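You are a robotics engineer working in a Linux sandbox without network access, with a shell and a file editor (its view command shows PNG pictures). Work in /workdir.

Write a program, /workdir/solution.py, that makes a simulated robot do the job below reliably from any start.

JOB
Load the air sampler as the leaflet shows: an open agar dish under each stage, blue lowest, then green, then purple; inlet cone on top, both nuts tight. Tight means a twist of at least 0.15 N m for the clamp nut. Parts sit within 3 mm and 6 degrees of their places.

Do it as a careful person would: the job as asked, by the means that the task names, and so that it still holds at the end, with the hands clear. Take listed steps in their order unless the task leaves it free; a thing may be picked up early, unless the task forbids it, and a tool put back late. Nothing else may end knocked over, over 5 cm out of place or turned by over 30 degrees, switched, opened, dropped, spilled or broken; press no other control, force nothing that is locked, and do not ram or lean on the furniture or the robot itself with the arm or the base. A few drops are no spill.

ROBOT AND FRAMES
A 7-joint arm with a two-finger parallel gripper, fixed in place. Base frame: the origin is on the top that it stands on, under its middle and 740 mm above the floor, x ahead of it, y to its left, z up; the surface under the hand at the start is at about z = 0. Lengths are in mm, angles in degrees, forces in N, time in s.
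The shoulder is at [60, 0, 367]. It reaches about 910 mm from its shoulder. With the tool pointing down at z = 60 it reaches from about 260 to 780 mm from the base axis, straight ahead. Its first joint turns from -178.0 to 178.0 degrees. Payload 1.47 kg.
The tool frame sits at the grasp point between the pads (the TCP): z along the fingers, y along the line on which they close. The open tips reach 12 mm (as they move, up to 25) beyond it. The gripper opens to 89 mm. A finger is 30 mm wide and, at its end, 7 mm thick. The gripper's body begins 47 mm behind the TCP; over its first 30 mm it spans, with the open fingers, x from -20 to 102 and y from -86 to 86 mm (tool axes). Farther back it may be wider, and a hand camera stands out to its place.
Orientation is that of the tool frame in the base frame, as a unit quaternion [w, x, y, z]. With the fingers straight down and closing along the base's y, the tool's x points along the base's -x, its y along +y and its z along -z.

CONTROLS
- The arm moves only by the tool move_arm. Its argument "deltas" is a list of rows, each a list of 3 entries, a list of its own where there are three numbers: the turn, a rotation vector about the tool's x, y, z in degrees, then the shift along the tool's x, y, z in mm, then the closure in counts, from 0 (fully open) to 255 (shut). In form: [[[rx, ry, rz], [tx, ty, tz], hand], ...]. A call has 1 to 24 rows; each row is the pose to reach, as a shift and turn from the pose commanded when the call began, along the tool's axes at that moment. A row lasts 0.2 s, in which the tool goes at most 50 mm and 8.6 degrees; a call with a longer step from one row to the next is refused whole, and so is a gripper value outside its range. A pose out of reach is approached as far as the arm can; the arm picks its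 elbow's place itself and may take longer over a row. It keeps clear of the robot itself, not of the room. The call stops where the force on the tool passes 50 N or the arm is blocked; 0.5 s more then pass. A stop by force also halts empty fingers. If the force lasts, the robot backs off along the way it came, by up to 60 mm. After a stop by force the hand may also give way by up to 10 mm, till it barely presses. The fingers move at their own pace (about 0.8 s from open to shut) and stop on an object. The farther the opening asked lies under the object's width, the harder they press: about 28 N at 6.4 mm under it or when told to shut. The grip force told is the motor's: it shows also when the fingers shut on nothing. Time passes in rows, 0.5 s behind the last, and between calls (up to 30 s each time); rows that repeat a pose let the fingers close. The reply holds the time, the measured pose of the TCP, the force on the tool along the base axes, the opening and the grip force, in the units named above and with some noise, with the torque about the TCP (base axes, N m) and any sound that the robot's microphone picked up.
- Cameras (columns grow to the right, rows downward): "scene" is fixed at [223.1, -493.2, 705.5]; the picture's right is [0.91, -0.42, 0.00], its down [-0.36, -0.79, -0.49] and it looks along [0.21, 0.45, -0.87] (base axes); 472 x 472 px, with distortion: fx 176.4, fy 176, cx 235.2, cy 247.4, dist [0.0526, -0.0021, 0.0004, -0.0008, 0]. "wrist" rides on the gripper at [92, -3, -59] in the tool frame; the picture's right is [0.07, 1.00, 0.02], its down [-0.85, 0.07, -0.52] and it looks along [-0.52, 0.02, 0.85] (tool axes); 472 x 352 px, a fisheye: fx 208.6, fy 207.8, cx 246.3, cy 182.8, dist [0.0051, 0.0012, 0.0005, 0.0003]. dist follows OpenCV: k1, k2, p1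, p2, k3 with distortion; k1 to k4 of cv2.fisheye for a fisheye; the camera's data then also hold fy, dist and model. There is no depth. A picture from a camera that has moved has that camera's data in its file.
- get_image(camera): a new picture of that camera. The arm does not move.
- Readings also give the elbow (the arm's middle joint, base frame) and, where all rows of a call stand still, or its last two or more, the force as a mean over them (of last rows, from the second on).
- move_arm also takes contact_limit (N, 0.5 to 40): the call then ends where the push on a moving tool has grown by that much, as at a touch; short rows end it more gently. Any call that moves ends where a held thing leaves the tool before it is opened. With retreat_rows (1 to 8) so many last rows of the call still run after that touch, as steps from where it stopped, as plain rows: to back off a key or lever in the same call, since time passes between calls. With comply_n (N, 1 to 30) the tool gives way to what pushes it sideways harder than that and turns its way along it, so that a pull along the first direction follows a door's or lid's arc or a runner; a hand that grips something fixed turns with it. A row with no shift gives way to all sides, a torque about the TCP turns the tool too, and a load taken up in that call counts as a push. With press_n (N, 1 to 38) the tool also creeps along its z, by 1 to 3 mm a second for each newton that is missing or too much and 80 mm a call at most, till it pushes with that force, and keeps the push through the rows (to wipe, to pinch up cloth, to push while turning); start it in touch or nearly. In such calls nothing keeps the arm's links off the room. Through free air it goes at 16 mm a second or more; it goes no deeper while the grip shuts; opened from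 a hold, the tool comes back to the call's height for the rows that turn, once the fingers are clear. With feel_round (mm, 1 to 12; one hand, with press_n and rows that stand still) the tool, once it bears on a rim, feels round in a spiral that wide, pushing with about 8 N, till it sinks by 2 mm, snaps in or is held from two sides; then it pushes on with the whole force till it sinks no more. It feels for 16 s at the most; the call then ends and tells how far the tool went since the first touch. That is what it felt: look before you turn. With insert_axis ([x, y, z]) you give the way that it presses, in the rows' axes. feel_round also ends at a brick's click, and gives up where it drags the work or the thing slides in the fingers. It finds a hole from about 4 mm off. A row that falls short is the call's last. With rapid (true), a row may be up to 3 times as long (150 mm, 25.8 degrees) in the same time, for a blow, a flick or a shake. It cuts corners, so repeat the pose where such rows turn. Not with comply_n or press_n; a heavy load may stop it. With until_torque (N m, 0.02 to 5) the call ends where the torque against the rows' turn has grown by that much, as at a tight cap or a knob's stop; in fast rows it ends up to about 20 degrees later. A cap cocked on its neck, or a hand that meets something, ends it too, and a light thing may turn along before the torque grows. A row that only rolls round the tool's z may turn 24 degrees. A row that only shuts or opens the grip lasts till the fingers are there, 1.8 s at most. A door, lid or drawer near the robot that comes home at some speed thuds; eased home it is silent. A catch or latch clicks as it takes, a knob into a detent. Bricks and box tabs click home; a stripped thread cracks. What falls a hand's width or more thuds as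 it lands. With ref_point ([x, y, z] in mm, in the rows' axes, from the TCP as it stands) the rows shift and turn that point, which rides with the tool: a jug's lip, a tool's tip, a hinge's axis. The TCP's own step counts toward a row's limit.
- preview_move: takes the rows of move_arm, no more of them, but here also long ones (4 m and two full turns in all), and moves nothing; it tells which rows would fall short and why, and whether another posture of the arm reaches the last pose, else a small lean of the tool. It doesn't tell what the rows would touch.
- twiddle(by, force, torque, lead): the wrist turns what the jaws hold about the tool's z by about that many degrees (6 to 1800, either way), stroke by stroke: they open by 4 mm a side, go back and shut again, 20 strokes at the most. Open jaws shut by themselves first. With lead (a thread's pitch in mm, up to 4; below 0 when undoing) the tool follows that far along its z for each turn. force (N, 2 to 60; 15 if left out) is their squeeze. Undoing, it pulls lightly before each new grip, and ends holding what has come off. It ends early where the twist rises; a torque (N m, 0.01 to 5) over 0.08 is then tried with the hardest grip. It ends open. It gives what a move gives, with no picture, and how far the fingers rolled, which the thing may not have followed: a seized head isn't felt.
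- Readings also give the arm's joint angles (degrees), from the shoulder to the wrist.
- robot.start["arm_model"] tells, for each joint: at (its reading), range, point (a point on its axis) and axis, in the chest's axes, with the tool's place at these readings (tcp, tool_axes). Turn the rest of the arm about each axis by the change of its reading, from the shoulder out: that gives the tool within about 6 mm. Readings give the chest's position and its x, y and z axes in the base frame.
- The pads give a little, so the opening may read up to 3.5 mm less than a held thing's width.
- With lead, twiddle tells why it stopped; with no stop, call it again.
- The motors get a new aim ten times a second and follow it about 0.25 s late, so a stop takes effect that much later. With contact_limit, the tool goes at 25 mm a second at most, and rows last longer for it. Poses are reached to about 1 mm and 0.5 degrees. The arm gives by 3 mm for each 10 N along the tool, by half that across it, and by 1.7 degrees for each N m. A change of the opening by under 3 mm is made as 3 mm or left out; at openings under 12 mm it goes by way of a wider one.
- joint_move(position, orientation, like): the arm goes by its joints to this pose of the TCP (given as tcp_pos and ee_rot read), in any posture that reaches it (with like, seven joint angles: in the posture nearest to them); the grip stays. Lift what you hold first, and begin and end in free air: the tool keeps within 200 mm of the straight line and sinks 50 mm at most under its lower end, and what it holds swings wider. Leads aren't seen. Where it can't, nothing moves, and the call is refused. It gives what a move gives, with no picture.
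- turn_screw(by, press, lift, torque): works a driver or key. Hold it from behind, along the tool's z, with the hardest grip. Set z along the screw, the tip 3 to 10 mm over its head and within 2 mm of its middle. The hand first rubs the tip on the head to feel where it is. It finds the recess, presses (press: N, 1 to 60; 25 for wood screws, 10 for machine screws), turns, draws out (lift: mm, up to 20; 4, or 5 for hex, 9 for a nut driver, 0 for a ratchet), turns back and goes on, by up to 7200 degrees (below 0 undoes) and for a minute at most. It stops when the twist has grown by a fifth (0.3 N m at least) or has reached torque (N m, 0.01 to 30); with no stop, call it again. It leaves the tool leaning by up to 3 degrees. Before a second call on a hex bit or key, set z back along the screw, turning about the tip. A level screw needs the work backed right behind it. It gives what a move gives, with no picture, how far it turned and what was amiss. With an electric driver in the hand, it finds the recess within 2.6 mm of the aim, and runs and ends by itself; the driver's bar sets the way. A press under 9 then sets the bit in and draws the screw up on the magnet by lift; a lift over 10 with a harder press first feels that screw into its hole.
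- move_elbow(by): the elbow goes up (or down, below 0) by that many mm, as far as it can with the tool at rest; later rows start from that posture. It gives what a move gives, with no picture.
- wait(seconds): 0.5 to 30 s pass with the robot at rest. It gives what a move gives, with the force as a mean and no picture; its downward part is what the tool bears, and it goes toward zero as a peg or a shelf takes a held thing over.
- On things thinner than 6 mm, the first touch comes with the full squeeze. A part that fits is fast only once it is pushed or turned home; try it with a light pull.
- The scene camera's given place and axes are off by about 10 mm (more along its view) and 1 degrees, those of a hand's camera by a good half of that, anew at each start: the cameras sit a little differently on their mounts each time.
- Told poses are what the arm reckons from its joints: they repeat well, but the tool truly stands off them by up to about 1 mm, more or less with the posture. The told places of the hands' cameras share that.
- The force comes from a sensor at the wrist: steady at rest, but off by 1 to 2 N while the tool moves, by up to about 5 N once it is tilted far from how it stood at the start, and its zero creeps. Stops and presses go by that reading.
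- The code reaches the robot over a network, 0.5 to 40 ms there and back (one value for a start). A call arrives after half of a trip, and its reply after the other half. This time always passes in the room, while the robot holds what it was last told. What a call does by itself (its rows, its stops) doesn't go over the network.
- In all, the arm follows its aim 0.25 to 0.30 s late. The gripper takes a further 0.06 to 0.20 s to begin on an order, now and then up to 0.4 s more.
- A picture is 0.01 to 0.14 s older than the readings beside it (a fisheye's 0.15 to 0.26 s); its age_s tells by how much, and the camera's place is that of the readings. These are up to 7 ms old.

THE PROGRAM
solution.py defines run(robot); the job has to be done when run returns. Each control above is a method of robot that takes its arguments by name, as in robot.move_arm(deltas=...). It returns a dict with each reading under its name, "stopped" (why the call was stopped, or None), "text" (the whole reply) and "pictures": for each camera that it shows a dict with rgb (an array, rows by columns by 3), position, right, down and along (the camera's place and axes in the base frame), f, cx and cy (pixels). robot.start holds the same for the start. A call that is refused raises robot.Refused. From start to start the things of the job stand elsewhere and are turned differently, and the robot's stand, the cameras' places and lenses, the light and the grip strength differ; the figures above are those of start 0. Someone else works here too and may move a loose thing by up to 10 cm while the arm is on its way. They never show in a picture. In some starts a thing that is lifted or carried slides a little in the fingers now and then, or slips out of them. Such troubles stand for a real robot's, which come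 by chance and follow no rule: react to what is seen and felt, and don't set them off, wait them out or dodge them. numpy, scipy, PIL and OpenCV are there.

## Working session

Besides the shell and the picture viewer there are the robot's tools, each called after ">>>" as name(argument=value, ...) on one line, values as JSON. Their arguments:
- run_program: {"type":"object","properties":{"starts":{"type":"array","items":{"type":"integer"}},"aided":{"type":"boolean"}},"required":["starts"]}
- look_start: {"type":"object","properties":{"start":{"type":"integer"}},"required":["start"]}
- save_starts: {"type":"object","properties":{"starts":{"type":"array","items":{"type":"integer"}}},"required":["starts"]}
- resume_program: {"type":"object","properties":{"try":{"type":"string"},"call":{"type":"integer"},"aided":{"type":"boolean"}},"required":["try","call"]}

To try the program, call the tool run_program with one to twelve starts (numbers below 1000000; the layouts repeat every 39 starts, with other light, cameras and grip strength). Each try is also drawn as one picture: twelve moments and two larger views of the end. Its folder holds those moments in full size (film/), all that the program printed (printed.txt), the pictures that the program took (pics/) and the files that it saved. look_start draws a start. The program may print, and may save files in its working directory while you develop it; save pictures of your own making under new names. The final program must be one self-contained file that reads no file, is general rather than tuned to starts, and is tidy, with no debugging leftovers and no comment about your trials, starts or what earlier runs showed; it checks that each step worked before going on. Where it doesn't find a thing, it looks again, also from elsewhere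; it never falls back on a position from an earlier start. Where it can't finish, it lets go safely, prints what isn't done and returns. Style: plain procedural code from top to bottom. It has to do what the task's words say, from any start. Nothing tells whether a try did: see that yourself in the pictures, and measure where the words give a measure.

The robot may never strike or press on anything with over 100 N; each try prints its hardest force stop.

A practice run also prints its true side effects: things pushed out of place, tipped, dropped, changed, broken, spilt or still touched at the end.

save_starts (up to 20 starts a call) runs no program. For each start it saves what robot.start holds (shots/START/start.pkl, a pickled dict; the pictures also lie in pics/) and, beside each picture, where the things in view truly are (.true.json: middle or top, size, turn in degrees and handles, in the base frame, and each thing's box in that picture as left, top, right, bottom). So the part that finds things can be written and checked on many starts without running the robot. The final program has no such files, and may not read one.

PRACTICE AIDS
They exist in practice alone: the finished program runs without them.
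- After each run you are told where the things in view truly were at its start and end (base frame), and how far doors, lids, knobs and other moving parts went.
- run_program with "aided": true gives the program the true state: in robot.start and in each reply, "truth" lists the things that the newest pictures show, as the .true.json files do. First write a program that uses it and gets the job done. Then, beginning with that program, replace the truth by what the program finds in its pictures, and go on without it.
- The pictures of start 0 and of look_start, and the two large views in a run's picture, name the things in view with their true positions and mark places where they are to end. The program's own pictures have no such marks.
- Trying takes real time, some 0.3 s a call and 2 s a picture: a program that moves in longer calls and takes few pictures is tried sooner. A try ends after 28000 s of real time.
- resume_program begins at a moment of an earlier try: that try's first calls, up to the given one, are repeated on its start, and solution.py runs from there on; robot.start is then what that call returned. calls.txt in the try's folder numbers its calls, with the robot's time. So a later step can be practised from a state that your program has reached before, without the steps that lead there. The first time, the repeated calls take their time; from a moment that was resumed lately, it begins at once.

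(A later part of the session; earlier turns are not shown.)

View /workdir/dev/v.png

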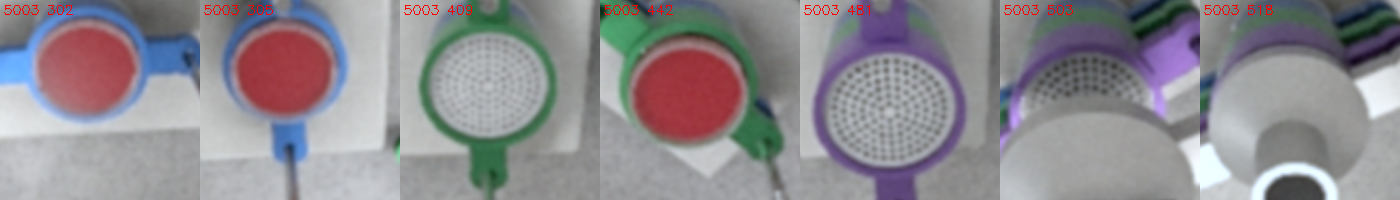

